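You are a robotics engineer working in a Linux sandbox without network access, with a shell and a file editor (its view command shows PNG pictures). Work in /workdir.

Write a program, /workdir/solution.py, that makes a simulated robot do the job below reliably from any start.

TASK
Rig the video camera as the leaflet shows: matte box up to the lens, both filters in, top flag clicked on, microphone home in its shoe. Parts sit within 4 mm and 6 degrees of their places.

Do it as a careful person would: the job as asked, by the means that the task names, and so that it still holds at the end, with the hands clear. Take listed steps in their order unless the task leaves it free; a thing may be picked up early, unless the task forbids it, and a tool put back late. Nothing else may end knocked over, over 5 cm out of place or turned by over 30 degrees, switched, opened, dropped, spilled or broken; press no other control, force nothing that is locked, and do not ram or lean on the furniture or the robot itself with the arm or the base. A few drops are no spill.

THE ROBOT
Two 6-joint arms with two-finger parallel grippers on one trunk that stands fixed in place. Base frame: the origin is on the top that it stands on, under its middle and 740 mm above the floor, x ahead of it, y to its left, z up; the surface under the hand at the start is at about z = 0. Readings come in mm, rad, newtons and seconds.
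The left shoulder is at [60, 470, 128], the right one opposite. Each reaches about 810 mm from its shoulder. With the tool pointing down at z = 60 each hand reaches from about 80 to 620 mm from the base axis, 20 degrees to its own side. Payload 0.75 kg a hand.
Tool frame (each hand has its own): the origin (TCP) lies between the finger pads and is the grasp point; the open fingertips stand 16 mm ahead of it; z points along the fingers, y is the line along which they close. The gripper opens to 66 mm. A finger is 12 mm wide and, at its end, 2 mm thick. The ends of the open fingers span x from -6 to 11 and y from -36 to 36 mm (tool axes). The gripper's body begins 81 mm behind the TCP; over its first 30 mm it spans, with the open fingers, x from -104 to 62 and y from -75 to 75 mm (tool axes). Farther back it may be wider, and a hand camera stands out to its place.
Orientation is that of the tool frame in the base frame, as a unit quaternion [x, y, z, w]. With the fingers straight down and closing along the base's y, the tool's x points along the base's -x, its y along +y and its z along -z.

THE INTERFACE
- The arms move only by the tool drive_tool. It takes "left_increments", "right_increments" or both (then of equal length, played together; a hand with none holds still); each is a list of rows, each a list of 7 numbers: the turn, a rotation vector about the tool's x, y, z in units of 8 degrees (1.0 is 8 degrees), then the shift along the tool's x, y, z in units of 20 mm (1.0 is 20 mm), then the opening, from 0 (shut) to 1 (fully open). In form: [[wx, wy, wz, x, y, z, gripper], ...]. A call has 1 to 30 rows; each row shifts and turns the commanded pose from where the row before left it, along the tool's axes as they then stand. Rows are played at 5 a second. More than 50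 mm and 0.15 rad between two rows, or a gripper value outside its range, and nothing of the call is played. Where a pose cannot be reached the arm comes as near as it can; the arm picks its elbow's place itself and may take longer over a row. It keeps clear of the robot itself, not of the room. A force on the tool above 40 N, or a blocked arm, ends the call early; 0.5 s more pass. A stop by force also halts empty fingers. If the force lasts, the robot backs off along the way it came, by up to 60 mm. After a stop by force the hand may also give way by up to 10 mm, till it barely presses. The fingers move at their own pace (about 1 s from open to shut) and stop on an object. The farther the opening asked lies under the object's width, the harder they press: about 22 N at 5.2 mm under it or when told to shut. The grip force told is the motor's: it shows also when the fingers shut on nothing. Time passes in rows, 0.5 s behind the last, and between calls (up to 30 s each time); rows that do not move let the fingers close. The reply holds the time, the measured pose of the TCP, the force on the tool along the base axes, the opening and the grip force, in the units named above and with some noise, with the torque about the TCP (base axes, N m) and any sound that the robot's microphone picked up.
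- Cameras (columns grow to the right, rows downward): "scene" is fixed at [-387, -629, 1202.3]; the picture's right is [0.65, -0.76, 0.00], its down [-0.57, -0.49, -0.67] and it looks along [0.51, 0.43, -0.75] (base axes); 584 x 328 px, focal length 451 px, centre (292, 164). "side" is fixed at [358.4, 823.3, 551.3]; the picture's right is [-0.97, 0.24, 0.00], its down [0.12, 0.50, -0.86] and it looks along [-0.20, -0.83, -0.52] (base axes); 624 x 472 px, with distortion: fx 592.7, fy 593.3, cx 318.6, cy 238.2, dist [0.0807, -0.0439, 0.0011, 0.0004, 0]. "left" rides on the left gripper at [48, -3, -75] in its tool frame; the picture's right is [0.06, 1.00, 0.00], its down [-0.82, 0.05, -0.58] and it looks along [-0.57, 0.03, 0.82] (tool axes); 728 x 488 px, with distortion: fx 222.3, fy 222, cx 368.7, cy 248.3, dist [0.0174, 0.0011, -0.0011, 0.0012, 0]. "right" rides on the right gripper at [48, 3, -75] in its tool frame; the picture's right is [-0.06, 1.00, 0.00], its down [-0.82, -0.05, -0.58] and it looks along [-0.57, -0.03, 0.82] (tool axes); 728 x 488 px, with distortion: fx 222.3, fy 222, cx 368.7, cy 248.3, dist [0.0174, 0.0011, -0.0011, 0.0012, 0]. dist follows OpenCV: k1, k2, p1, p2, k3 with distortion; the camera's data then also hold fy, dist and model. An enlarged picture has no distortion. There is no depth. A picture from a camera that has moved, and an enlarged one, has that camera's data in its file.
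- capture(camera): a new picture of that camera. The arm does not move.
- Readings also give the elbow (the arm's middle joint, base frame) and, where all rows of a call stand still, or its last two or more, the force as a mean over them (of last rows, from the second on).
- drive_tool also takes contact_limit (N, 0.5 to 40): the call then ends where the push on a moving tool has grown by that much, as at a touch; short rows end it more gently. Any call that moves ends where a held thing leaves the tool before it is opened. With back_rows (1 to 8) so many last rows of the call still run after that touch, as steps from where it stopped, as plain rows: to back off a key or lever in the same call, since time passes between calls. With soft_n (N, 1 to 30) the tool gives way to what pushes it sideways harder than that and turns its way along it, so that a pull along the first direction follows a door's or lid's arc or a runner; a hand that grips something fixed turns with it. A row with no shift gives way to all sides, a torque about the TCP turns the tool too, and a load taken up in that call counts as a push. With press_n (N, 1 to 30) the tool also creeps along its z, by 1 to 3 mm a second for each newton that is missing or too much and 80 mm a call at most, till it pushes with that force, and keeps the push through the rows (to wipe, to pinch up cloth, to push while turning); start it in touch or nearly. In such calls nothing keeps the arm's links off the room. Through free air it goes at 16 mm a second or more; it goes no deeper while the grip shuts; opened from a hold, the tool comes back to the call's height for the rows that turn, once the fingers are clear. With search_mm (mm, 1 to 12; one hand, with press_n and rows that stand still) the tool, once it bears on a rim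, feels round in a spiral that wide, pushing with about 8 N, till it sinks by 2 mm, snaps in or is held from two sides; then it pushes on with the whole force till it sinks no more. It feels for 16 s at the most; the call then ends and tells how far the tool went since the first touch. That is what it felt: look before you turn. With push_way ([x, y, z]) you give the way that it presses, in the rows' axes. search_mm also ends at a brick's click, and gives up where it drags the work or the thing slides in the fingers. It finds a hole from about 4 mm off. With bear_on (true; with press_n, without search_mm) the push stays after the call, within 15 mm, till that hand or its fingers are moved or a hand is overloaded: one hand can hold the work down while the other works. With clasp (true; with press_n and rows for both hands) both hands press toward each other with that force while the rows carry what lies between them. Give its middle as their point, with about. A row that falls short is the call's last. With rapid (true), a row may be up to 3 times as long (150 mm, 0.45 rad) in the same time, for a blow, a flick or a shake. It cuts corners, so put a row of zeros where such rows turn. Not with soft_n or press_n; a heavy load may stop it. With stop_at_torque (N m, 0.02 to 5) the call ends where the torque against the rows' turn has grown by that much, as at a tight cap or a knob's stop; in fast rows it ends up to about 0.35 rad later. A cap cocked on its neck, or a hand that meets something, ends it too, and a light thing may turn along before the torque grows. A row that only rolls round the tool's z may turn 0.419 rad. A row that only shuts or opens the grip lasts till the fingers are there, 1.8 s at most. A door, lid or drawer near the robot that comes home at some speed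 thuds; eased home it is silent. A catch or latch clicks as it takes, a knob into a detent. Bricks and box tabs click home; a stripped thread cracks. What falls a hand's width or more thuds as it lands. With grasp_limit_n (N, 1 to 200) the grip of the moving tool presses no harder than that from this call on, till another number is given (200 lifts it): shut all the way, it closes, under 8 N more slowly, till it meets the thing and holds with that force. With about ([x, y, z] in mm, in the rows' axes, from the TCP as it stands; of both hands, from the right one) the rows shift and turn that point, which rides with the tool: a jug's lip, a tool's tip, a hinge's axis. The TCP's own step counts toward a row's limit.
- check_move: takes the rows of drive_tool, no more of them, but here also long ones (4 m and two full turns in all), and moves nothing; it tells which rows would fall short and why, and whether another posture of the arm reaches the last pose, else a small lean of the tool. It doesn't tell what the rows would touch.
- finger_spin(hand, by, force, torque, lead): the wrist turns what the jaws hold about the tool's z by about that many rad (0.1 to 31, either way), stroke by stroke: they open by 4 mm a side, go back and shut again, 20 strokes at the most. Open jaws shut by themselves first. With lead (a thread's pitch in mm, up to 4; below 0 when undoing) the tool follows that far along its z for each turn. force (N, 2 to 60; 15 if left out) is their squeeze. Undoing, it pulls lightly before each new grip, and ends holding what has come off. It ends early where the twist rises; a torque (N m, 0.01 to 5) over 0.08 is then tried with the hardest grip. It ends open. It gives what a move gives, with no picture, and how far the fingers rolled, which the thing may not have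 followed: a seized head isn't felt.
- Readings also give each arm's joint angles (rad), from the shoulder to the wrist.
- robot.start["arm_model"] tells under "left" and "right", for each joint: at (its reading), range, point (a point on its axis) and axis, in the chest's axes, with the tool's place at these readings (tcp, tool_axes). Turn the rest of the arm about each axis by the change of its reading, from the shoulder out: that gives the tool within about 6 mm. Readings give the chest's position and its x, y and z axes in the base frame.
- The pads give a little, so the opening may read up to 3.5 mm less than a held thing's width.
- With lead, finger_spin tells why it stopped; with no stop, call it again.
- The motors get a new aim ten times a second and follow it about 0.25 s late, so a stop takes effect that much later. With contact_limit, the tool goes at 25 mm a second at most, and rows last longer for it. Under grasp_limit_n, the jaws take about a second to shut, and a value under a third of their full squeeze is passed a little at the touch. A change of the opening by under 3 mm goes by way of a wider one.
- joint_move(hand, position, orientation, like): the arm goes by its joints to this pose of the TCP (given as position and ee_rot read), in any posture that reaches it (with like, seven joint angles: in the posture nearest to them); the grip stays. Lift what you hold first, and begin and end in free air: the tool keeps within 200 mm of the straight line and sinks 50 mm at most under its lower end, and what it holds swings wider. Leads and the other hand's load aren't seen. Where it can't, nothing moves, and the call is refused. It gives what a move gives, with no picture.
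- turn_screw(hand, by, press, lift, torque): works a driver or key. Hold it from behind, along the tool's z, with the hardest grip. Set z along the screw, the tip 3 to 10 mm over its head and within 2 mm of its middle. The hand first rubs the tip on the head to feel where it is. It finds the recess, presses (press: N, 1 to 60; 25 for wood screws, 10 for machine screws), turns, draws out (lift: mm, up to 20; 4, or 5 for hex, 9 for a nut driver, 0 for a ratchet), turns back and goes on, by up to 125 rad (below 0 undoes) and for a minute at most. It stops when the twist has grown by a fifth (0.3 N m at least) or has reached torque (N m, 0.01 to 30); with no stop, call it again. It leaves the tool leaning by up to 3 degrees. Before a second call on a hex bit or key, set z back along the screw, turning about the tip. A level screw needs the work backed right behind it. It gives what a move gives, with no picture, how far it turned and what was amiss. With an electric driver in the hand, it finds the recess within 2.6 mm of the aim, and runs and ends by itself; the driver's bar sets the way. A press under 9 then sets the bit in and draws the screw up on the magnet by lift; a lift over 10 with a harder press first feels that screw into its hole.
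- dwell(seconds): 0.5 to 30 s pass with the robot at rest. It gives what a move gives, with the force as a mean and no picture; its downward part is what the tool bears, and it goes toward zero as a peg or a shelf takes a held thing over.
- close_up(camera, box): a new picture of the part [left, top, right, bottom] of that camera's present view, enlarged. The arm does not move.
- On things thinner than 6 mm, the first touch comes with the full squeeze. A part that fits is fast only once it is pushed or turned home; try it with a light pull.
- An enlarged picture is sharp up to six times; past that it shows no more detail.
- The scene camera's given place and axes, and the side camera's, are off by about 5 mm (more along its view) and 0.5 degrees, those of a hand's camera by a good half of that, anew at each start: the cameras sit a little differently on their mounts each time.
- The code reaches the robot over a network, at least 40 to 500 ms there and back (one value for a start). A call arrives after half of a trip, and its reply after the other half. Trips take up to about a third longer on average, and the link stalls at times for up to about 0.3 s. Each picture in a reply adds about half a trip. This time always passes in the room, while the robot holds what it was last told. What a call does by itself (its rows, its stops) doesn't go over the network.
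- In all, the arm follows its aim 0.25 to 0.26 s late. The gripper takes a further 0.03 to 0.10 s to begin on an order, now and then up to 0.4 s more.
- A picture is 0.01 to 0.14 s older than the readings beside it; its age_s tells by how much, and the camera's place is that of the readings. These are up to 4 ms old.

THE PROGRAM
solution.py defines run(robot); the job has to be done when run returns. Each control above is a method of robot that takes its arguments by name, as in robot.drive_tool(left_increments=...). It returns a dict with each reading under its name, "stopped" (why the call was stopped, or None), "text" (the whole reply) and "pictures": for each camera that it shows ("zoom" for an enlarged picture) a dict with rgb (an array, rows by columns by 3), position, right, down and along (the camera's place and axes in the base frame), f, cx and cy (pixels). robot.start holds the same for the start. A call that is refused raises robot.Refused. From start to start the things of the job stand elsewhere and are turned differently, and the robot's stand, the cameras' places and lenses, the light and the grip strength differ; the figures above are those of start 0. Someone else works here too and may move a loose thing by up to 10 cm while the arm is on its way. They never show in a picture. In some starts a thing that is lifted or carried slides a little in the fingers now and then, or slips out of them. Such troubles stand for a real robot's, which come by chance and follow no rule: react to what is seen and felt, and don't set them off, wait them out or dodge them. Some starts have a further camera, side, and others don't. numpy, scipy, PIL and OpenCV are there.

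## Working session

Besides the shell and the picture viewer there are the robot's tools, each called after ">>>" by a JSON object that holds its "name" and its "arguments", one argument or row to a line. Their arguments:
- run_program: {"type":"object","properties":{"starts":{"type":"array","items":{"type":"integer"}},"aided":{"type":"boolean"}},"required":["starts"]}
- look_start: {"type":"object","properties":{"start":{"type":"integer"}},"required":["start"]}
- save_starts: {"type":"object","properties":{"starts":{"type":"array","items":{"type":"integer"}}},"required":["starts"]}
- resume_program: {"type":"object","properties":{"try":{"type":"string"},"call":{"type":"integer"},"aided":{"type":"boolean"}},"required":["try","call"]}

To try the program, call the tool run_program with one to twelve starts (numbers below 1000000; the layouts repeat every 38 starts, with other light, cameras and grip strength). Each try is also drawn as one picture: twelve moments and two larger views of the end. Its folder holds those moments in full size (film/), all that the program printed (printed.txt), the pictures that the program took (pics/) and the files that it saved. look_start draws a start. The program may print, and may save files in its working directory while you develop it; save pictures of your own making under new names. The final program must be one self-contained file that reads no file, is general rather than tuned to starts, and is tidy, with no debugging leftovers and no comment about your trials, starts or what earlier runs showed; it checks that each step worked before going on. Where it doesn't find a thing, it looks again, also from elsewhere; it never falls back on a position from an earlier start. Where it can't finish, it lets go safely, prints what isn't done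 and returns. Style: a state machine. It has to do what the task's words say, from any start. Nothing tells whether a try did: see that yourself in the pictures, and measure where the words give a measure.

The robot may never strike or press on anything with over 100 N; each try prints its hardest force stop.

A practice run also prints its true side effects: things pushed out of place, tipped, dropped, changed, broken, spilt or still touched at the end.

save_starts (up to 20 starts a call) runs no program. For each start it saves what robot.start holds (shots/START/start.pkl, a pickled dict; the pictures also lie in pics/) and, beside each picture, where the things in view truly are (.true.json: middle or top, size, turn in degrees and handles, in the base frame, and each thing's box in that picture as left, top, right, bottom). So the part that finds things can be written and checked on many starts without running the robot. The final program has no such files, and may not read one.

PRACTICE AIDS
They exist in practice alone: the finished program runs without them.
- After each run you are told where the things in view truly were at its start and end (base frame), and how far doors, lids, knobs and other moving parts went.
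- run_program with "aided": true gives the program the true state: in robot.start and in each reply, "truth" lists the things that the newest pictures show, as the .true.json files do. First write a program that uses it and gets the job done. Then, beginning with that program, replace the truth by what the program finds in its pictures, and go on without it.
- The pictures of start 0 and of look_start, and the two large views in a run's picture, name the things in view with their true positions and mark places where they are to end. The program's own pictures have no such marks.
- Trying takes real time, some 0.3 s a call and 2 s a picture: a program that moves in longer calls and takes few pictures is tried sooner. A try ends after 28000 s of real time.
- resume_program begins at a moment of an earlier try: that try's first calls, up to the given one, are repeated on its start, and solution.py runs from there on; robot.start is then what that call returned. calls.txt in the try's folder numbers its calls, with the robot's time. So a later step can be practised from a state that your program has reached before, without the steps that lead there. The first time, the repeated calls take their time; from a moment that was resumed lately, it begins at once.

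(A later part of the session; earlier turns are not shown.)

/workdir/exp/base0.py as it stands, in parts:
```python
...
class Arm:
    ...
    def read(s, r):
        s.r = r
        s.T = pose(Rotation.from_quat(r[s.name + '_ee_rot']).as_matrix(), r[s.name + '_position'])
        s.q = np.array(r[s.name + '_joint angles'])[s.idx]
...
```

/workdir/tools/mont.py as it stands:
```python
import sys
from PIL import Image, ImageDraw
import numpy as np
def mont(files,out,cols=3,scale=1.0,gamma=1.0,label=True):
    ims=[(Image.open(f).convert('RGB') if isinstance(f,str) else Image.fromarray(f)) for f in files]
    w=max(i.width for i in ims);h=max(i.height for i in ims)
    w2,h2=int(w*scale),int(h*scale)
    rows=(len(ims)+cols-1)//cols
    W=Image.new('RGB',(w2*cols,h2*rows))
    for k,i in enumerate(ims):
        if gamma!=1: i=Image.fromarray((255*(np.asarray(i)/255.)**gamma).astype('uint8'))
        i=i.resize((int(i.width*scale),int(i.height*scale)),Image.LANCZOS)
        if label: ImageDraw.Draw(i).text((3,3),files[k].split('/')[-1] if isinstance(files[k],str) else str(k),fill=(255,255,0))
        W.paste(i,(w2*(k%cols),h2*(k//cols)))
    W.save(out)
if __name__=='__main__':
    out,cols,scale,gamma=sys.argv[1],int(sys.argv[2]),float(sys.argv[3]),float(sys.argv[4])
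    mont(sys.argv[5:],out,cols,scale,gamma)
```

```bash
cd /workdir && sed -n '/^\[163 /,/^\[176 /p;/^\[230 /,/^\[238 /p;/^\[296 /,/^\[301 /p' runs/017_start30/log.txt | cut -c1-170 | grep -v STATE | head -90; python3 tools/ov.py 017_start30 2 1.0 166 167 169 170
```

```text
[163 296s]   fit left box q0.84 n266 s0 (0.7 -0.3 -0.4 | -0.1 0.2 0.1) 
[163 296s]   fit left blue q0.85 n357 s1 (-0.0 0.0 0.1 | -0.3 0.3 0.1) 
[163 296s]   fit left rig q0.62 n99 s1 (-0.1 0.4 -0.0 | -0.1 0.1 -0.4) 
[163 296s]   fit left rig q0.63 n97 s0 (-0.1 0.9 -0.2 | -0.5 0.8 -1.1) WIDE
[164 296s]   fit scene box q0.69 n386 s0 (0.2 -0.6 0.6 | 0.0 0.0 0.0) 
[164 296s]   fit scene blue q0.91 n143 s1 (0.1 0.1 -0.2 | 0.3 0.1 0.3) 
[164 296s]   fit scene rig q0.82 n574 s1 (-0.4 0.5 -0.7 | 0.0 0.1 0.1) 
[164 296s]  err d12.4 (0.6 -0.3 68.6 | -3.5 -1.5 -0.2) box (1.1 -0.3 0.3 | -0.2 0.2 0.3) grip (-1.6 0.1 -0.0 | 0.1 0.2 0.5) b0
[166 302s]   fit right blue q0.79 n311 s0 (0.1 -0.1 -0.1 | -0.0 -0.1 -0.5) 
[166 302s]   fit right box q0.97 n98 s1 (1.6 0.5 -0.1 | 0.0 0.0 0.1) 
[167 302s]   fit left box q0.79 n280 s4 (-2.1 0.2 -0.3 | -0.1 0.2 0.0) 
[167 302s]   fit left blue q0.84 n248 s6 (1.2 -0.4 0.1 | -0.7 -0.1 0.2) 
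[167 302s]   fit left rig q0.63 n120 s1 (0.4 -0.2 0.3 | 0.0 0.0 -0.1) 
[167 302s]   fit left rig q0.63 n120 s0 (-0.6 -0.4 1.3 | 0.2 0.8 0.2) WIDE
[167 302s]  err d30.2 (-1.9 -0.2 50.8 | -0.2 -1.0 -0.1) box (0.4 -0.1 0.2 | -0.2 0.6 0.2) grip (-1.7 0.2 0.2 | 0.0 -0.1 0.2) b0
[169 306s]   fit right blue q0.78 n227 s0 (-0.1 -0.1 -0.2 | -0.0 -0.3 0.2) 
[169 306s]   fit right box q0.79 n219 s3 (-1.3 -0.3 1.0 | 0.1 -1.0 0.2) 
[169 306s]   fit right rig q0.91 n24 s0 (0.0 -0.1 0.1 | -0.2 -0.0 0.0) 
[170 306s]   fit left box q0.89 n268 s2 (1.3 0.4 0.2 | 0.0 -0.1 0.2) 
[170 306s]   fit left blue q0.73 n177 s8 (-0.4 -0.4 0.8 | -0.6 0.2 1.2) 
[170 306s]   fit left rig q0.54 n124 s1 (-0.6 -0.1 0.0 | 0.0 -0.1 -0.1) 
[170 306s]   fit left rig q0.81 n81 s35 (-31.6 1.0 -7.8 | -0.5 -2.3 0.3) WIDE
[170 306s]  err d51.0 (35.4 0.2 30.0 | -0.1 -0.0 1.4) box (-0.0 -0.2 0.4 | -0.1 -0.4 0.4) grip (-1.6 0.5 -0.2 | 0.9 -0.2 0.5) b0
[173 317s]   fit right blue q0.80 n312 s18 (5.7 0.7 -0.6 | 1.1 -6.8 0.1) 
[173 317s]   fit right box q0.88 n34 s36 (-2.1 9.6 2.2 | 0.9 -0.6 3.0) 
[174 317s]   fit left box q0.26 n390 s26 (-3.1 -0.7 1.1 | 0.5 -0.8 -2.9) 
[174 317s]   fit left box q0.67 n335 s40 (26.2 -1.8 22.4 | 0.3 -6.1 -1.6) WIDE
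[174 317s]   fit left blue q0.84 n250 s22 (-0.1 3.7 1.8 | 1.0 0.8 -0.1) 
[174 317s]   fit left blue q0.84 n249 s1 (-0.2 3.7 1.9 | 1.1 0.8 -0.1) WIDE
[174 317s]   fit left rig q0.64 n45 s23 (-23.8 7.4 -0.2 | 0.0 -0.1 -2.6) 
[174 317s]  err d34.9 (-0.4 -0.3 46.1 | -2.4 -1.7 0.0) box (36.6 -2.4 23.5 | 0.3 -7.1 3.0) grip (0.8 2.7 1.0 | -0.1 -6.0 2.4) b1
[179 333s]  trim (-4.0 -2.5 -16.2 | 0.9 -8.9 2.7) (6.0 -1.6 -18.6 | -0.1 -6.5 0.3) (7.1 0.9 -15.0 | -0.1 -4.3 -0.6) (5.3 1.3 -15.0 | -0.2 -3.2 -0.3) (4.7 1.3 -15.1 | -0.2
[183 348s]   fit right blue q0.52 n292 s36 (3.7 -3.1 -2.8 | -0.7 0.4 -2.5) 
[183 348s]   fit right blue q0.86 n282 s6 (11.5 -4.6 -0.8 | -2.6 -6.9 1.5) WIDE
[183 348s]   fit right box q0.17 n25 s1 (-0.3 -1.3 0.2 | -0.1 -0.0 -0.0) 
[184 348s]   fit left box q0.31 n442 s12 (3.7 2.6 -0.2 | -0.2 1.2 -0.0) 
[184 348s]   fit left box q0.86 n187 s22 (8.4 1.6 -24.4 | -0.8 7.6 -0.3) WIDE
[184 348s]   fit left blue q0.80 n339 s7 (0.4 2.5 1.6 | 0.6 0.5 -0.6) 
[185 348s]   fit scene box q0.70 n379 s19 (2.0 2.0 1.5 | 1.1 -1.3 0.5) 
[185 348s]   fit scene blue q0.87 n125 s0 (-0.1 -0.0 0.1 | 0.3 -0.1 0.0) 
[185 348s]   fit scene rig q0.36 n597 s10 (14.6 -2.5 -0.8 | 0.2 0.2 0.3) 
[185 348s]   fit scene rig q0.80 n543 s32 (41.6 -1.9 -1.7 | -0.0 0.2 0.4) WIDE
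[185 348s]  err d7.0 (-27.7 1.9 74.0 | -1.2 -12.3 0.1) box (29.4 -2.7 0.8 | -0.2 -0.8 0.1) grip (-3.4 0.4 4.4 | 2.1 -12.8 0.9) b1
[188 358s]   fit right blue q0.78 n279 s2 (-1.0 -0.1 -0.5 | -0.3 0.2 0.3) 
[189 358s]   fit left box q0.44 n422 s18 (-12.3 2.2 -0.9 | -0.7 -1.8 -1.6) 
[189 358s]   fit left box q0.68 n540 s15 (-27.0 2.6 0.2 | 0.3 0.8 0.1) WIDE
[189 358s]   fit left blue q0.87 n360 s2 (0.4 0.2 0.2 | 0.5 0.4 0.0) 
[189 358s]   fit left rig q0.56 n57 s6 (11.3 -0.1 0.1 | 0.0 0.1 -4.2) 
[190 358s]   fit scene box q0.71 n469 s2 (0.1 -1.5 1.4 | -0.2 -0.1 0.0) 
[190 358s]   fit scene blue q0.93 n205 s2 (0.3 -0.0 0.4 | -0.4 -0.3 -0.3) 
[190 358s]   fit scene rig q0.81 n592 s3 (-0.5 0.9 -0.6 | 0.0 0.1 1.5) 
[190 358s]  err d-11.4 (20.8 -1.2 92.4 | -2.2 0.7 -0.2) box (2.3 -0.4 0.6 | -0.2 0.0 0.2) grip (-3.7 0.5 4.0 | 2.2 -12.4 0.7) b2
[195 370s]  trim (20.8 -1.6 7.8 | 0.8 0.7 -0.2) (-3.6 -0.2 0.3 | -0.3 0.6 -0.1) (-1.7 1.6 4.5 | 0.7 0.7 -0.5) (-1.3 1.6 3.3 | 0.2 0.6 -1.0) (0.7 0.2 -0.9 | 0.0 -0.3 -0.5)
[199 381s]   fit right blue q0.80 n281 s0 (-0.2 0.1 0.1 | 0.1 0.2 -0.2) 
[200 381s]   fit left box q0.81 n287 s0 (-0.2 -0.0 -0.3 | 0.0 0.1 -0.3) 
[200 381s]   fit left blue q0.80 n341 s1 (-0.2 -0.5 0.5 | -0.3 -0.3 -0.5) 
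[200 381s]   fit left rig q0.55 n112 s1 (0.7 -0.2 0.0 | 0.0 0.2 -0.0) 
[200 381s]   fit left rig q0.61 n105 s1 (-2.2 -0.6 2.8 | 0.4 3.6 0.6) WIDE
[201 381s]   fit scene box q0.68 n475 s3 (1.3 -0.7 1.2 | -0.0 -0.2 0.2) 
[201 381s]   fit scene blue q0.92 n205 s1 (0.5 0.1 -0.3 | -0.0 -0.2 0.2) 
[201 381s]   fit scene rig q0.83 n600 s1 (-0.6 0.5 -0.7 | 0.1 0.2 0.0) 
[201 381s]  err d2.5 (0.1 0.3 78.5 | -3.5 -0.1 -0.8) box (1.9 -0.0 -0.0 | -0.1 0.0 0.1) grip (-3.6 0.5 4.0 | 2.0 -12.4 0.7) b2
[205 393s]   fit right blue q0.81 n281 s0 (0.3 -0.1 0.1 | -0.0 -0.2 -0.2) 
[206 393s]   fit left box q0.81 n293 s0 (-0.2 0.1 0.1 | 0.0 0.0 0.3) 
[206 393s]   fit left blue q0.79 n341 s3 (-0.8 -0.2 0.6 | -0.2 0.7 -0.6) 
[206 393s]   fit left rig q0.59 n114 s1 (0.3 -0.0 -0.1 | 0.0 0.2 -0.0) 
[206 393s]   fit left rig q0.61 n107 s1 (-2.0 -0.3 1.9 | 0.2 2.8 0.5) WIDE
[207 393s]   fit scene box q0.67 n468 s2 (0.9 -0.7 1.1 | -0.1 -0.2 0.0) 
[207 393s]   fit scene blue q0.91 n200 s4 (0.5 0.3 -0.1 | 0.2 -0.8 0.3) 
[207 393s]   fit scene rig q0.84 n600 s2 (-0.9 0.7 -1.1 | 0.1 0.1 -0.0) 
[207 393s]  err d4.5 (-0.7 0.4 76.5 | -3.3 0.1 -1.0) box (1.9 0.1 -0.1 | -0.2 -0.1 0.4) grip (-3.7 0.4 4.1 | 1.9 -12.5 0.6) b2
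[211 404s]   fit right blue q0.81 n279 s0 (0.4 -0.0 0.1 | 0.0 -0.6 -0.1) 
[212 404s]   fit left box q0.73 n326 s9 (-1.4 -0.6 -0.2 | -0.6 1.5 -0.5) 
[212 404s]   fit left blue q0.85 n375 s1 (0.1 0.3 0.9 | -0.2 -0.2 -0.2) 
[212 404s]   fit left rig q0.59 n93 s2 (-0.2 0.7 -0.1 | -0.1 0.1 -0.4) 
[212 404s]   fit left rig q0.64 n91 s0 (1.0 1.7 -1.6 | -1.0 -0.2 -1.9) WIDE
[213 404s]   fit scene box q0.69 n483 s7 (0.4 -0.4 0.7 | 0.3 -1.1 0.4) 
[213 404s]   fit scene blue q0.93 n176 s0 (0.2 0.1 -0.1 | 0.1 -0.2 0.1) 
[213 404s]   fit scene rig q0.84 n600 s1 (-0.5 0.6 -0.9 | 0.0 0.1 0.1) 
[213 404s]  err d7.1 (0.1 -0.6 73.9 | -3.2 -1.1 -0.1) box (1.7 -0.1 0.1 | -0.3 0.1 0.1) grip (-3.5 0.4 4.0 | 1.8 -13.3 0.6) b2
[215 409s]   fit right blue q0.77 n274 s3 (0.8 -0.2 -0.1 | -0.5 -1.8 0.8) 
[216 409s]   fit left box q0.77 n342 s3 (-1.7 0.2 0.1 | -0.0 0.7 -0.4) 
[216 409s]   fit left blue q0.85 n348 s1 (0.1 -0.0 0.6 | -0.1 0.2 -0.7) 
[216 409s]   fit left rig q0.64 n101 s0 (-0.1 -0.1 -0.1 | 0.0 0.1 -0.2) 
[216 409s]   fit left rig q0.59 n89 s0 (-1.6 -0.2 1.0 | 0.1 2.0 0.1) WIDE
[217 409s]   fit scene box q0.70 n296 s11 (0.4 -0.6 1.7 | 0.1 -1.2 0.4) 
[217 409s]   fit scene blue q0.91 n124 s1 (0.3 0.0 -0.3 | 0.2 0.2 0.0) 
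[217 409s]   fit scene rig q0.81 n578 s1 (-0.1 0.5 -0.9 | 0.0 0.1 0.0) 
[217 409s]  err d12.0 (-0.8 0.3 69.0 | -0.3 -0.2 -0.0) box (0.5 0.0 0.5 | -0.3 -0.2 -0.0) grip (-3.3 0.6 3.6 | 2.3 -14.8 0.3) b2
[219 414s]   fit right blue q0.77 n272 s3 (2.0 -0.1 0.2 | -0.1 -2.9 0.4) 
```

View /workdir/view/a.png

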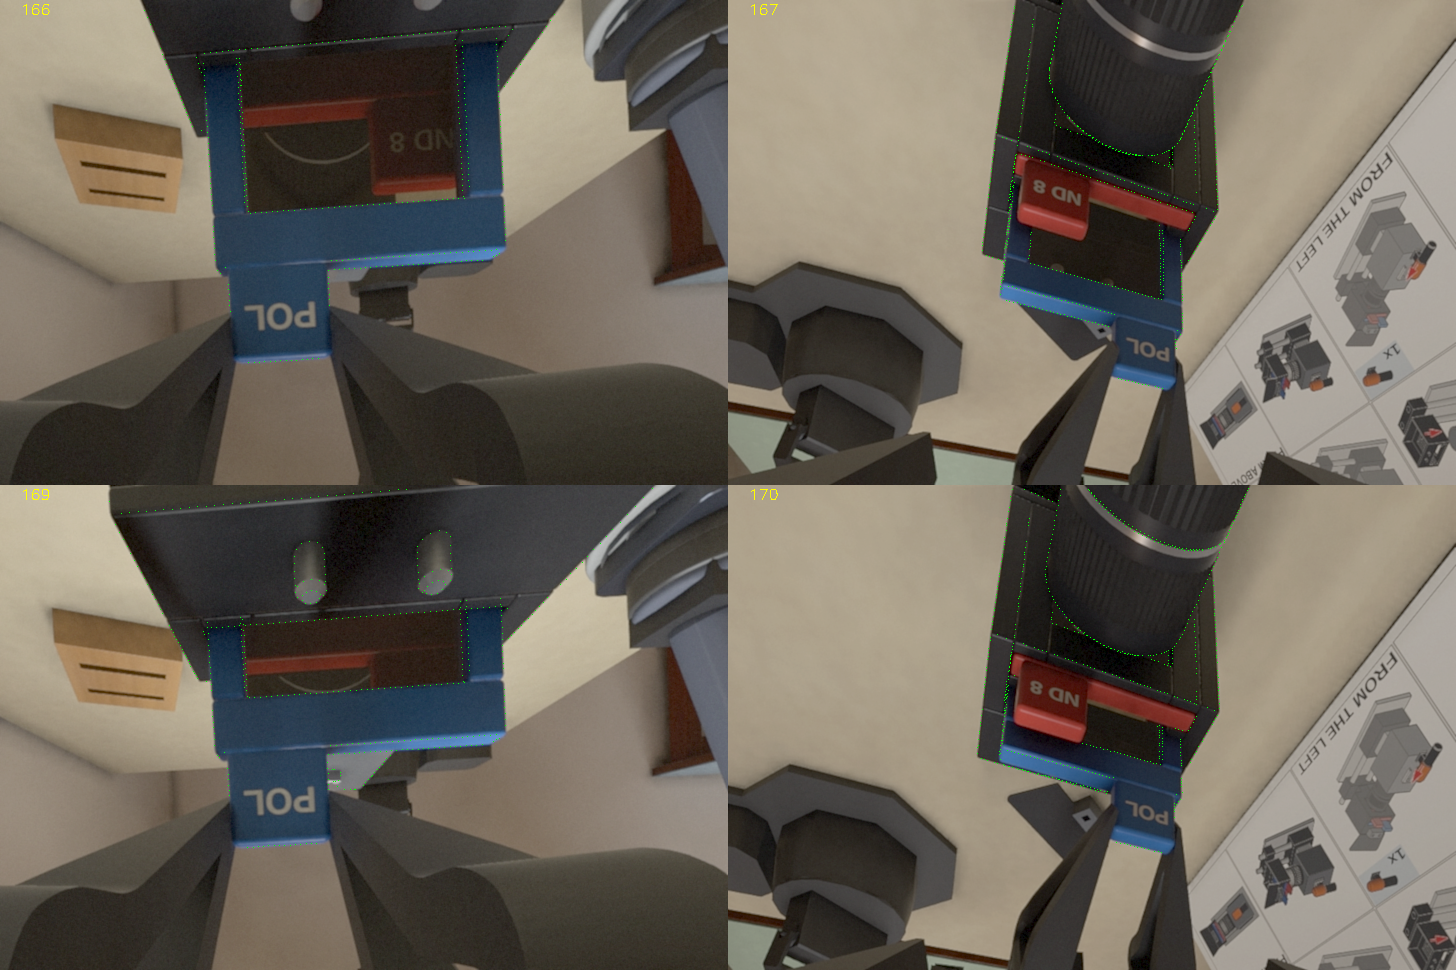

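```bash
cd /workdir && cat > tools/wide.py <<'EOF'
import sys,re,glob
for d in sorted(glob.glob('/workdir/runs/'+sys.argv[1])):
    L=open(d+'/log.txt').read().split('\n');st='';n=0;tot=0
    for a,b in zip(L,L[1:]):
        if 'STATE' in a: st=' '.join(a.split()[3:5])
        if b.endswith('WIDE') and ' fit ' in a:
            tot+=1
            g=lambda l:[float(x) for x in re.search(r'q([\d.]+) n(\d+) s(\d+)',l).groups()]
            q,c,s=g(a);Q,C,S=g(b)
            if C>80 and Q>max(.62,q+.08*(s<20)-.01):
                n+=1
                if n<int(sys.argv[2]): print(d[-7:],st,'|',a[:a.index('(')].strip(),'->',b[b.index(' q'):-5])
    print(d,n,tot)
EOF
python3 tools/wide.py '017*' 22
```

```text
start10 carry box | [261 430s]   fit left rig q0.33 n600 s36 ->  q0.78 n600 s44 (36.2 -4.3 -0.0 | -0.1 0.0 -2.0)
start10 survey box | [301 456s]   fit right box q0.47 n380 s38 ->  q0.69 n117 s38 (4.2 3.7 -10.4 | -2.8 32.3 -1.0)
/workdir/runs/017_start10 2 19
start11 carry box | [95 198s]   fit left box q0.83 n600 s21 ->  q0.83 n600 s3 (-0.8 0.3 -10.4 | -0.1 0.6 0.5)
start11 survey box | [137 299s]   fit right box q0.71 n600 s27 ->  q0.71 n600 s1 (3.6 -1.3 0.6 | -0.8 -2.7 0.2)
start11 insert box | [181 385s]   fit right box q0.73 n600 s54 ->  q0.73 n600 s1 (0.6 -0.1 -6.4 | 0.1 -0.6 0.1)
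start11 insert box | [216 446s]   fit left box q0.86 n451 s22 ->  q0.86 n451 s0 (0.7 -1.9 0.6 | -1.7 0.2 0.1)
start11 carry red | [282 562s]   fit left rig q0.56 n106 s2 ->  q0.70 n82 s2 (4.0 0.7 -7.3 | -0.4 -1.2 0.3)
start11 observe red | [284 570s]   fit left rig q0.54 n106 s6 ->  q0.67 n91 s2 (2.0 1.0 -6.3 | -0.6 -1.2 -0.2)
start11 insert red | [340 682s]   fit left rig q0.56 n162 s2 ->  q0.65 n148 s2 (-7.6 0.1 -0.7 | 0.1 -2.1 -0.3)
start11 insert red | [341 682s]   fit right box q0.24 n600 s5 ->  q0.75 n569 s6 (13.4 -1.1 0.2 | -0.0 -0.4 -1.2)
start11 insert red | [378 765s]   fit left rig q0.55 n174 s2 ->  q0.64 n159 s2 (-7.9 0.1 -0.5 | 0.1 -1.7 -0.2)
start11 insert red | [379 765s]   fit right box q0.38 n600 s8 ->  q0.74 n592 s3 (9.4 0.1 -0.1 | -0.2 -0.1 0.1)
start11 insert red | [393 798s]   fit left rig q0.58 n180 s1 ->  q0.65 n165 s2 (-6.9 0.1 -0.8 | 0.1 -2.2 -0.1)
start11 insert red | [401 814s]   fit left rig q0.55 n173 s2 ->  q0.64 n159 s2 (-8.4 -0.1 -0.3 | 0.1 -1.4 -0.0)
start11 insert red | [402 814s]   fit right box q0.37 n600 s9 ->  q0.74 n544 s4 (10.7 -0.1 0.0 | -0.1 -0.2 -0.3)
start11 insert red | [408 832s]   fit left rig q0.57 n171 s3 ->  q0.64 n158 s2 (-8.5 0.2 0.5 | 0.2 -0.8 0.1)
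start11 insert red | [409 832s]   fit right box q0.38 n600 s14 ->  q0.73 n570 s4 (10.9 -0.9 0.4 | -0.0 -0.3 -0.6)
start11 insert red | [421 859s]   fit left rig q0.64 n174 s1 ->  q0.72 n86 s7 (8.8 -0.8 5.4 | -0.1 9.1 1.7)
start11 insert red | [422 859s]   fit right box q0.78 n506 s43 ->  q0.79 n504 s4 (-11.6 -0.2 -0.2 | 0.1 0.7 -0.2)
start11 insert blue | [500 1011s]   fit right blue q0.80 n484 s25 ->  q0.86 n477 s1 (1.8 0.4 -0.1 | -0.2 -3.8 0.0)
start11 insert blue | [503 1015s]   fit right blue q0.83 n372 s23 ->  q0.86 n364 s1 (2.0 0.5 0.8 | -0.6 -4.1 -0.3)
/workdir/runs/017_start11 19 40
_start2 insert red | [117 223s]   fit left red q0.83 n106 s33 ->  q0.85 n112 s0 (1.0 -1.9 1.1 | -0.1 -2.6 -0.5)
_start2 lift blue | [137 266s]   fit right blue q0.56 n385 s0 ->  q0.92 n336 s6 (-0.0 -0.3 -14.3 | -0.4 -0.5 0.0)
_start2 approach blue | [285 558s]   fit right blue q0.96 n112 s35 ->  q0.96 n112 s1 (1.9 0.6 3.2 | -0.4 1.2 0.1)
/workdir/runs/017_start2 3 20
start30 insert blue | [170 306s]   fit left rig q0.54 n124 s1 ->  q0.81 n81 s35 (-31.6 1.0 -7.8 | -0.5 -2.3 0.3)
start30 insert blue | [174 317s]   fit left box q0.26 n390 s26 ->  q0.67 n335 s40 (26.2 -1.8 22.4 | 0.3 -6.1 -1.6)
start30 insert blue | [174 317s]   fit left blue q0.84 n250 s22 ->  q0.84 n249 s1 (-0.2 3.7 1.9 | 1.1 0.8 -0.1)
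start30 insert blue | [183 348s]   fit right blue q0.52 n292 s36 ->  q0.86 n282 s6 (11.5 -4.6 -0.8 | -2.6 -6.9 1.5)
start30 insert blue | [184 348s]   fit left box q0.31 n442 s12 ->  q0.86 n187 s22 (8.4 1.6 -24.4 | -0.8 7.6 -0.3)
start30 insert blue | [185 348s]   fit scene rig q0.36 n597 s10 ->  q0.80 n543 s32 (41.6 -1.9 -1.7 | -0.0 0.2 0.4)
start30 insert blue | [189 358s]   fit left box q0.44 n422 s18 ->  q0.68 n540 s15 (-27.0 2.6 0.2 | 0.3 0.8 0.1)
start30 insert blue | [234 436s]   fit left blue q0.66 n85 s28 ->  q0.66 n102 s3 (-3.8 -2.5 0.9 | -5.1 7.3 -1.4)
start30 insert blue | [237 448s]   fit left blue q0.82 n358 s22 ->  q0.82 n357 s1 (2.0 2.5 0.5 | 4.8 -3.7 -0.3)
start30 insert blue | [296 548s]   fit left rig q0.53 n127 s0 ->  q0.81 n88 s34 (-31.3 0.5 -6.5 | -0.3 -2.8 0.3)
start30 insert blue | [297 548s]   fit scene box q0.29 n324 s36 ->  q0.68 n289 s45 (37.1 -0.9 2.7 | -0.1 -0.2 -0.0)
start30 insert blue | [300 551s]   fit left rig q0.53 n127 s0 ->  q0.81 n88 s34 (-31.4 0.4 -6.4 | -0.2 -2.8 0.2)
start30 insert blue | [307 573s]   fit left box q0.69 n294 s24 ->  q0.74 n286 s1 (3.3 4.7 -0.2 | 1.0 -2.0 -0.4)
start30 grasp flag | [1898 3237s]   fit right flag q0.88 n228 s30 ->  q0.88 n228 s4 (9.5 -5.7 2.2 | -0.9 -2.2 2.6)
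start30 carry flag | [1904 3248s]   fit right rig q0.76 n206 s24 ->  q0.76 n211 s1 (-4.9 0.3 -0.3 | -0.2 1.1 -0.1)
start30 release flag | [1946 3331s]   fit left flag q0.77 n250 s23 ->  q0.78 n249 s0 (3.3 0.2 1.0 | -0.3 -0.7 0.8)
/workdir/runs/017_start30 16 259
_start7 survey None | [18 7s]   fit left rig q0.64 n157 s14 ->  q0.74 n163 s2 (-2.0 -2.9 -2.1 | 3.9 -4.5 -0.5)
_start7 observe flag | [233 388s]   fit left flag q0.85 n240 s38 ->  q0.86 n235 s1 (4.0 0.1 0.5 | 0.1 -0.5 0.3)
_start7 release flag | [253 418s]   fit left flag q0.82 n317 s25 ->  q0.88 n295 s0 (3.1 0.2 0.6 | 0.5 0.2 0.4)
/workdir/runs/017_start7 3 9
_start9 release box | [86 134s]   fit left box q0.87 n403 s26 ->  q0.87 n409 s0 (0.1 1.6 0.4 | 1.9 -0.4 0.1)
_start9 observe red | [106 176s]   fit right red q0.92 n413 s32 ->  q0.93 n414 s1 (1.0 -1.9 -3.5 | -1.1 -1.1 -0.6)
_start9 release mic | [331 538s]   fit right mic q0.64 n133 s27 ->  q0.83 n141 s1 (-3.5 -0.0 2.3 | 1.7 4.8 0.0)
_start9 seat flag | [357 580s]   fit left flag q0.81 n224 s38 ->  q0.82 n222 s1 (4.0 0.2 0.4 | 0.3 -0.6 0.5)
_start9 seat flag | [361 585s]   fit left flag q0.81 n222 s41 ->  q0.82 n221 s1 (4.2 0.1 -0.2 | 0.2 -0.8 0.3)
_start9 seat flag | [364 589s]   fit right flag q0.85 n195 s21 ->  q0.85 n194 s1 (-4.1 -0.3 -0.3 | -0.9 0.6 -0.7)
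_start9 seat flag | [365 589s]   fit left flag q0.82 n220 s48 ->  q0.83 n217 s1 (4.4 0.4 0.6 | 1.0 -0.7 0.8)
/workdir/runs/017_start9 7 23
```

```bash
cd /workdir && sed -n '/^\[228 /,/^\[256 /p' runs/017_start7/log.txt | cut -c1-170 | grep -v "STATE insert" | head -70; python3 tools/ov.py 017_start7 2 1.0 232 233 252 253
```

```text
(no output)
```

View /workdir/view/a.png

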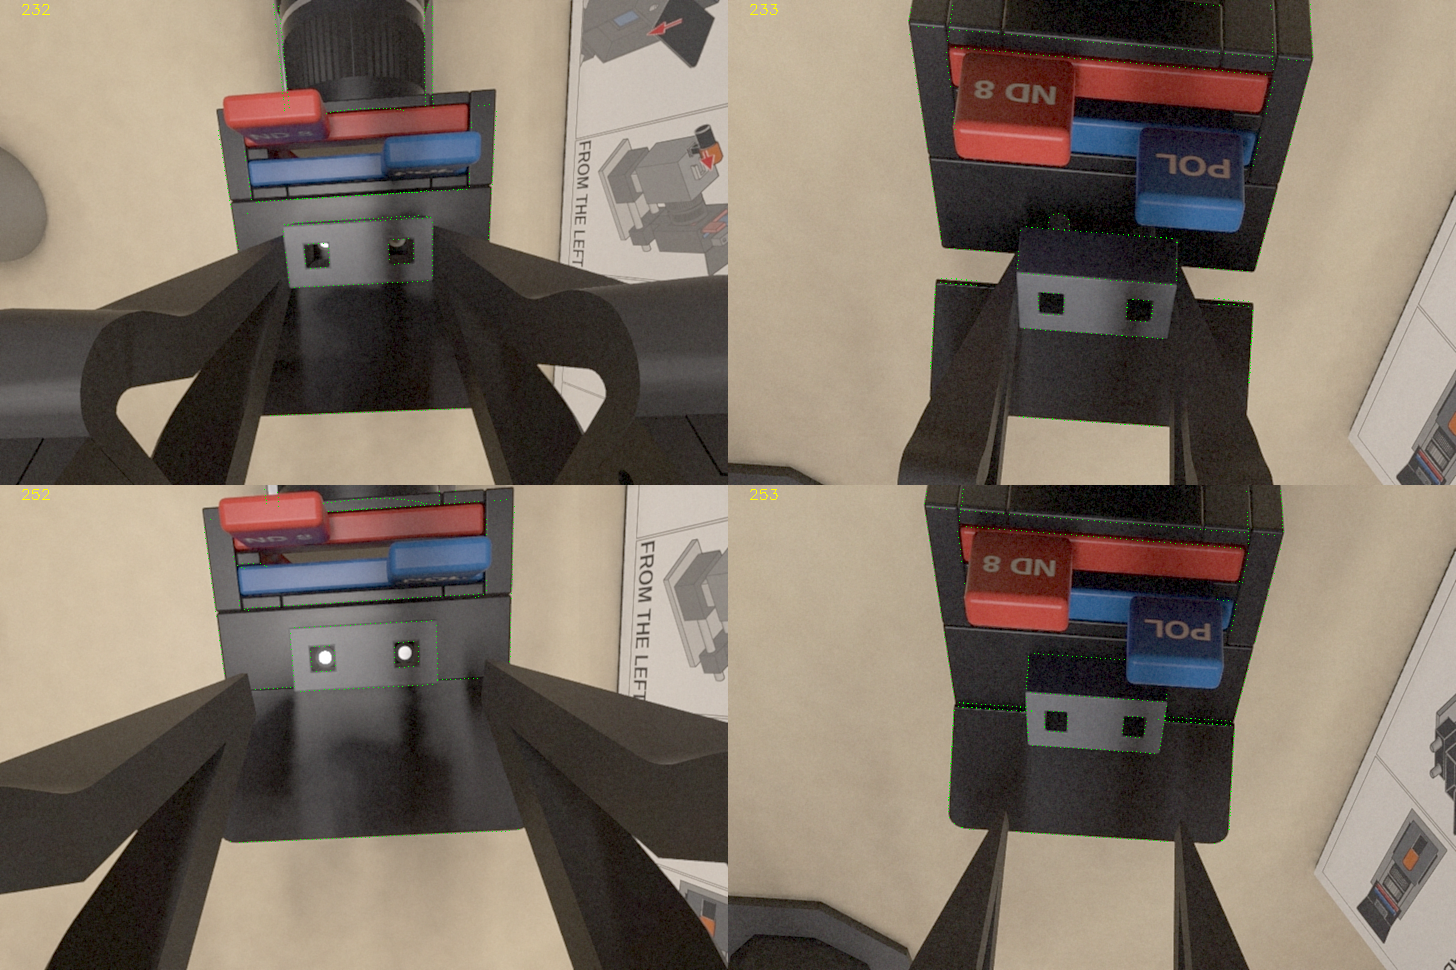

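```bash
cd /workdir && cat > tools/lg.sh <<'EOF'
#!/bin/bash
# lg.sh run from to [regex]
awk -v a=$2 -v b=$3 '{n=substr($1,2)+0} /^\[/ && n>=a && n<=b' /workdir/runs/$1/log.txt | grep -v "STATE insert" | grep -E "${4:-.}" | cut -c1-${5:-170}
EOF
chmod +x tools/lg.sh; tools/lg.sh 017_start7 228 256; python3 tools/ov.py 017_start7 2 2.2 233:150,0,620,450 253:150,0,620,400
```

```text
[229 384s]   fit right flag q0.88 n192 s0 (-0.0 -0.0 0.0 | -0.0 0.1 -0.0) 
[229 384s]   fit right box q0.93 n180 s1 (0.0 0.3 -0.3 | 0.4 -0.0 -0.0) 
[229 384s]   fit right rig q0.76 n122 s2 (-0.9 -0.1 0.6 | -0.2 0.0 -0.2) 
[230 384s]   fit left box q0.89 n306 s1 (-0.6 -0.5 -0.5 | -0.0 0.6 -0.4) 
[230 384s]   fit left flag q0.89 n268 s3 (0.9 0.3 0.2 | 0.1 -0.3 0.3) 
[230 384s]  err d-20.3 (2.8 1.5 28.4 | -0.2 0.0 -0.3) box (-0.5 -0.6 0.8 | -0.2 1.2 -0.0) grip (0.2 0.2 -0.2 | 0.1 -0.5 0.4) b0
[232 388s]   fit right flag q0.88 n193 s0 (0.0 -0.2 -0.1 | -0.3 0.1 -0.4) 
[232 388s]   fit right box q0.93 n169 s5 (2.8 0.2 -0.1 | 0.1 1.3 -0.1) 
[232 388s]   fit right rig q0.69 n137 s3 (1.0 -0.2 0.4 | -0.2 0.3 0.1) 
[233 388s]   fit left box q0.90 n271 s14 (-2.4 -0.1 -0.2 | 0.0 -1.0 0.1) 
[233 388s]   fit left flag q0.85 n240 s38 (3.7 0.1 0.8 | 0.1 -0.4 0.3) 
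[233 388s]   fit left flag q0.86 n235 s1 (4.0 0.1 0.5 | 0.1 -0.5 0.3) WIDE
[233 388s]  err d-3.2 (1.4 -0.7 11.4 | 0.0 -1.2 0.0) box (0.9 -0.7 0.5 | -0.2 1.9 -0.2) grip (3.6 0.2 1.5 | 0.0 -0.0 0.2) b0
[238 397s]  trim (1.4 -0.7 -0.3 | 0.0 -1.2 0.0) (-0.7 0.2 -0.5 | 0.3 -0.9 -0.1) (-0.6 -0.9 -0.8 | -0.4 -0.6 0.1) (0.7 -1.5 -0.9 | -0.5 -0.7 -0.0) (0.9 0.6 -0.7 | -0.4 -0.
[241 405s]   fit right flag q0.90 n193 s19 (-4.0 0.1 -0.5 | 0.3 0.6 0.1) 
[241 405s]   fit right box q0.92 n163 s5 (-0.8 1.0 1.2 | 0.6 -1.0 0.4) 
[242 405s]   fit left box q0.86 n261 s8 (3.0 0.4 0.4 | 0.1 -0.6 -0.2) 
[242 405s]   fit left flag q0.86 n250 s6 (1.5 0.2 -1.3 | -0.2 -0.2 0.2) 
[242 405s]   fit left rig q0.67 n47 s0 (0.3 0.0 0.1 | -0.0 0.1 -0.0) 
[242 405s]  err d3.1 (-0.4 0.4 5.1 | 0.1 1.1 -0.4) box (0.8 -0.6 0.3 | -0.1 1.1 -0.0) grip (-0.0 0.2 0.2 | 0.1 -0.6 0.4) b0
[243 407s] REPLY None ['heard: snap']
[244 407s]   fit right flag q0.85 n192 s0 (-0.1 -0.1 -0.3 | 0.0 -0.0 -0.2) 
[244 407s]   fit right box q0.94 n208 s5 (0.1 1.0 0.7 | 0.8 -1.0 0.3) 
[244 407s]   fit right rig q0.89 n18 s2 (-0.3 -0.4 0.7 | -0.3 -0.1 -0.0) 
[245 407s]   fit left box q0.92 n193 s1 (0.4 -0.1 -0.5 | -0.1 0.1 -0.1) 
[245 407s]   fit left flag q0.94 n198 s4 (1.2 0.2 -1.0 | 0.1 -0.0 0.3) 
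[245 407s]  err d7.7 (-0.5 -0.0 0.5 | 0.1 -0.2 -0.2) box (0.7 -0.6 0.5 | -0.0 0.3 0.1) grip (0.0 0.2 0.0 | 0.3 -0.6 0.4) b0
[245 407s] STATE seat flag right gap 41.30 (0.0 0.2 0.0 | 0.3 -0.6 0.4)
[248 412s]   fit right flag q0.85 n184 s0 (0.0 0.0 -0.1 | 0.2 -0.2 0.1) 
[248 412s]   fit right box q0.92 n252 s3 (0.1 0.6 0.5 | 0.8 -0.2 0.0) 
[248 412s]   fit right rig q0.90 n18 s2 (-0.3 -0.6 0.9 | -0.3 -0.1 0.1) 
[249 412s]   fit left box q0.91 n230 s2 (-0.5 0.1 -0.2 | 0.1 0.8 -0.1) 
[249 412s]   fit left flag q0.94 n200 s2 (0.8 0.0 -1.0 | -0.2 0.0 0.0) 
[249 412s]  err d8.0 (-0.6 0.0 0.1 | -0.0 -0.4 -0.1) box (0.7 -0.8 0.5 | 0.1 0.4 0.1) grip (0.1 0.2 -0.1 | 0.3 -0.5 0.5) b0
[249 412s] STATE release flag right gap 41.30 (0.1 0.2 -0.1 | 0.3 -0.5 0.5)
[252 418s]   fit right flag q0.84 n198 s1 (0.8 0.0 -1.9 | -0.8 -0.9 -0.5) 
[252 418s]   fit right box q0.92 n174 s2 (1.8 0.5 0.4 | 0.0 0.3 -0.1) 
[252 418s]   fit right rig q0.53 n50 s4 (-0.9 -1.0 0.9 | -0.4 -0.2 0.0) 
[253 418s]   fit left box q0.90 n234 s3 (-2.1 0.1 -0.3 | 0.0 0.3 0.1) 
[253 418s]   fit left flag q0.82 n317 s25 (2.9 0.2 0.8 | 0.5 0.3 0.3) 
[253 418s]   fit left flag q0.88 n295 s0 (3.1 0.2 0.6 | 0.5 0.2 0.4) WIDE
[253 418s]  err d8.5 (-1.5 -0.1 -0.3 | -0.3 -1.0 -0.2) box (1.0 -0.8 0.4 | 0.1 0.8 0.1) grip  b0
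[253 418s] STATE choose flag
[253 418s] STATE approach mic
[256 428s]   fit left mic q0.93 n165 s1 (0.6 -0.6 0.3 | -0.1 -0.4 -0.3) 
```

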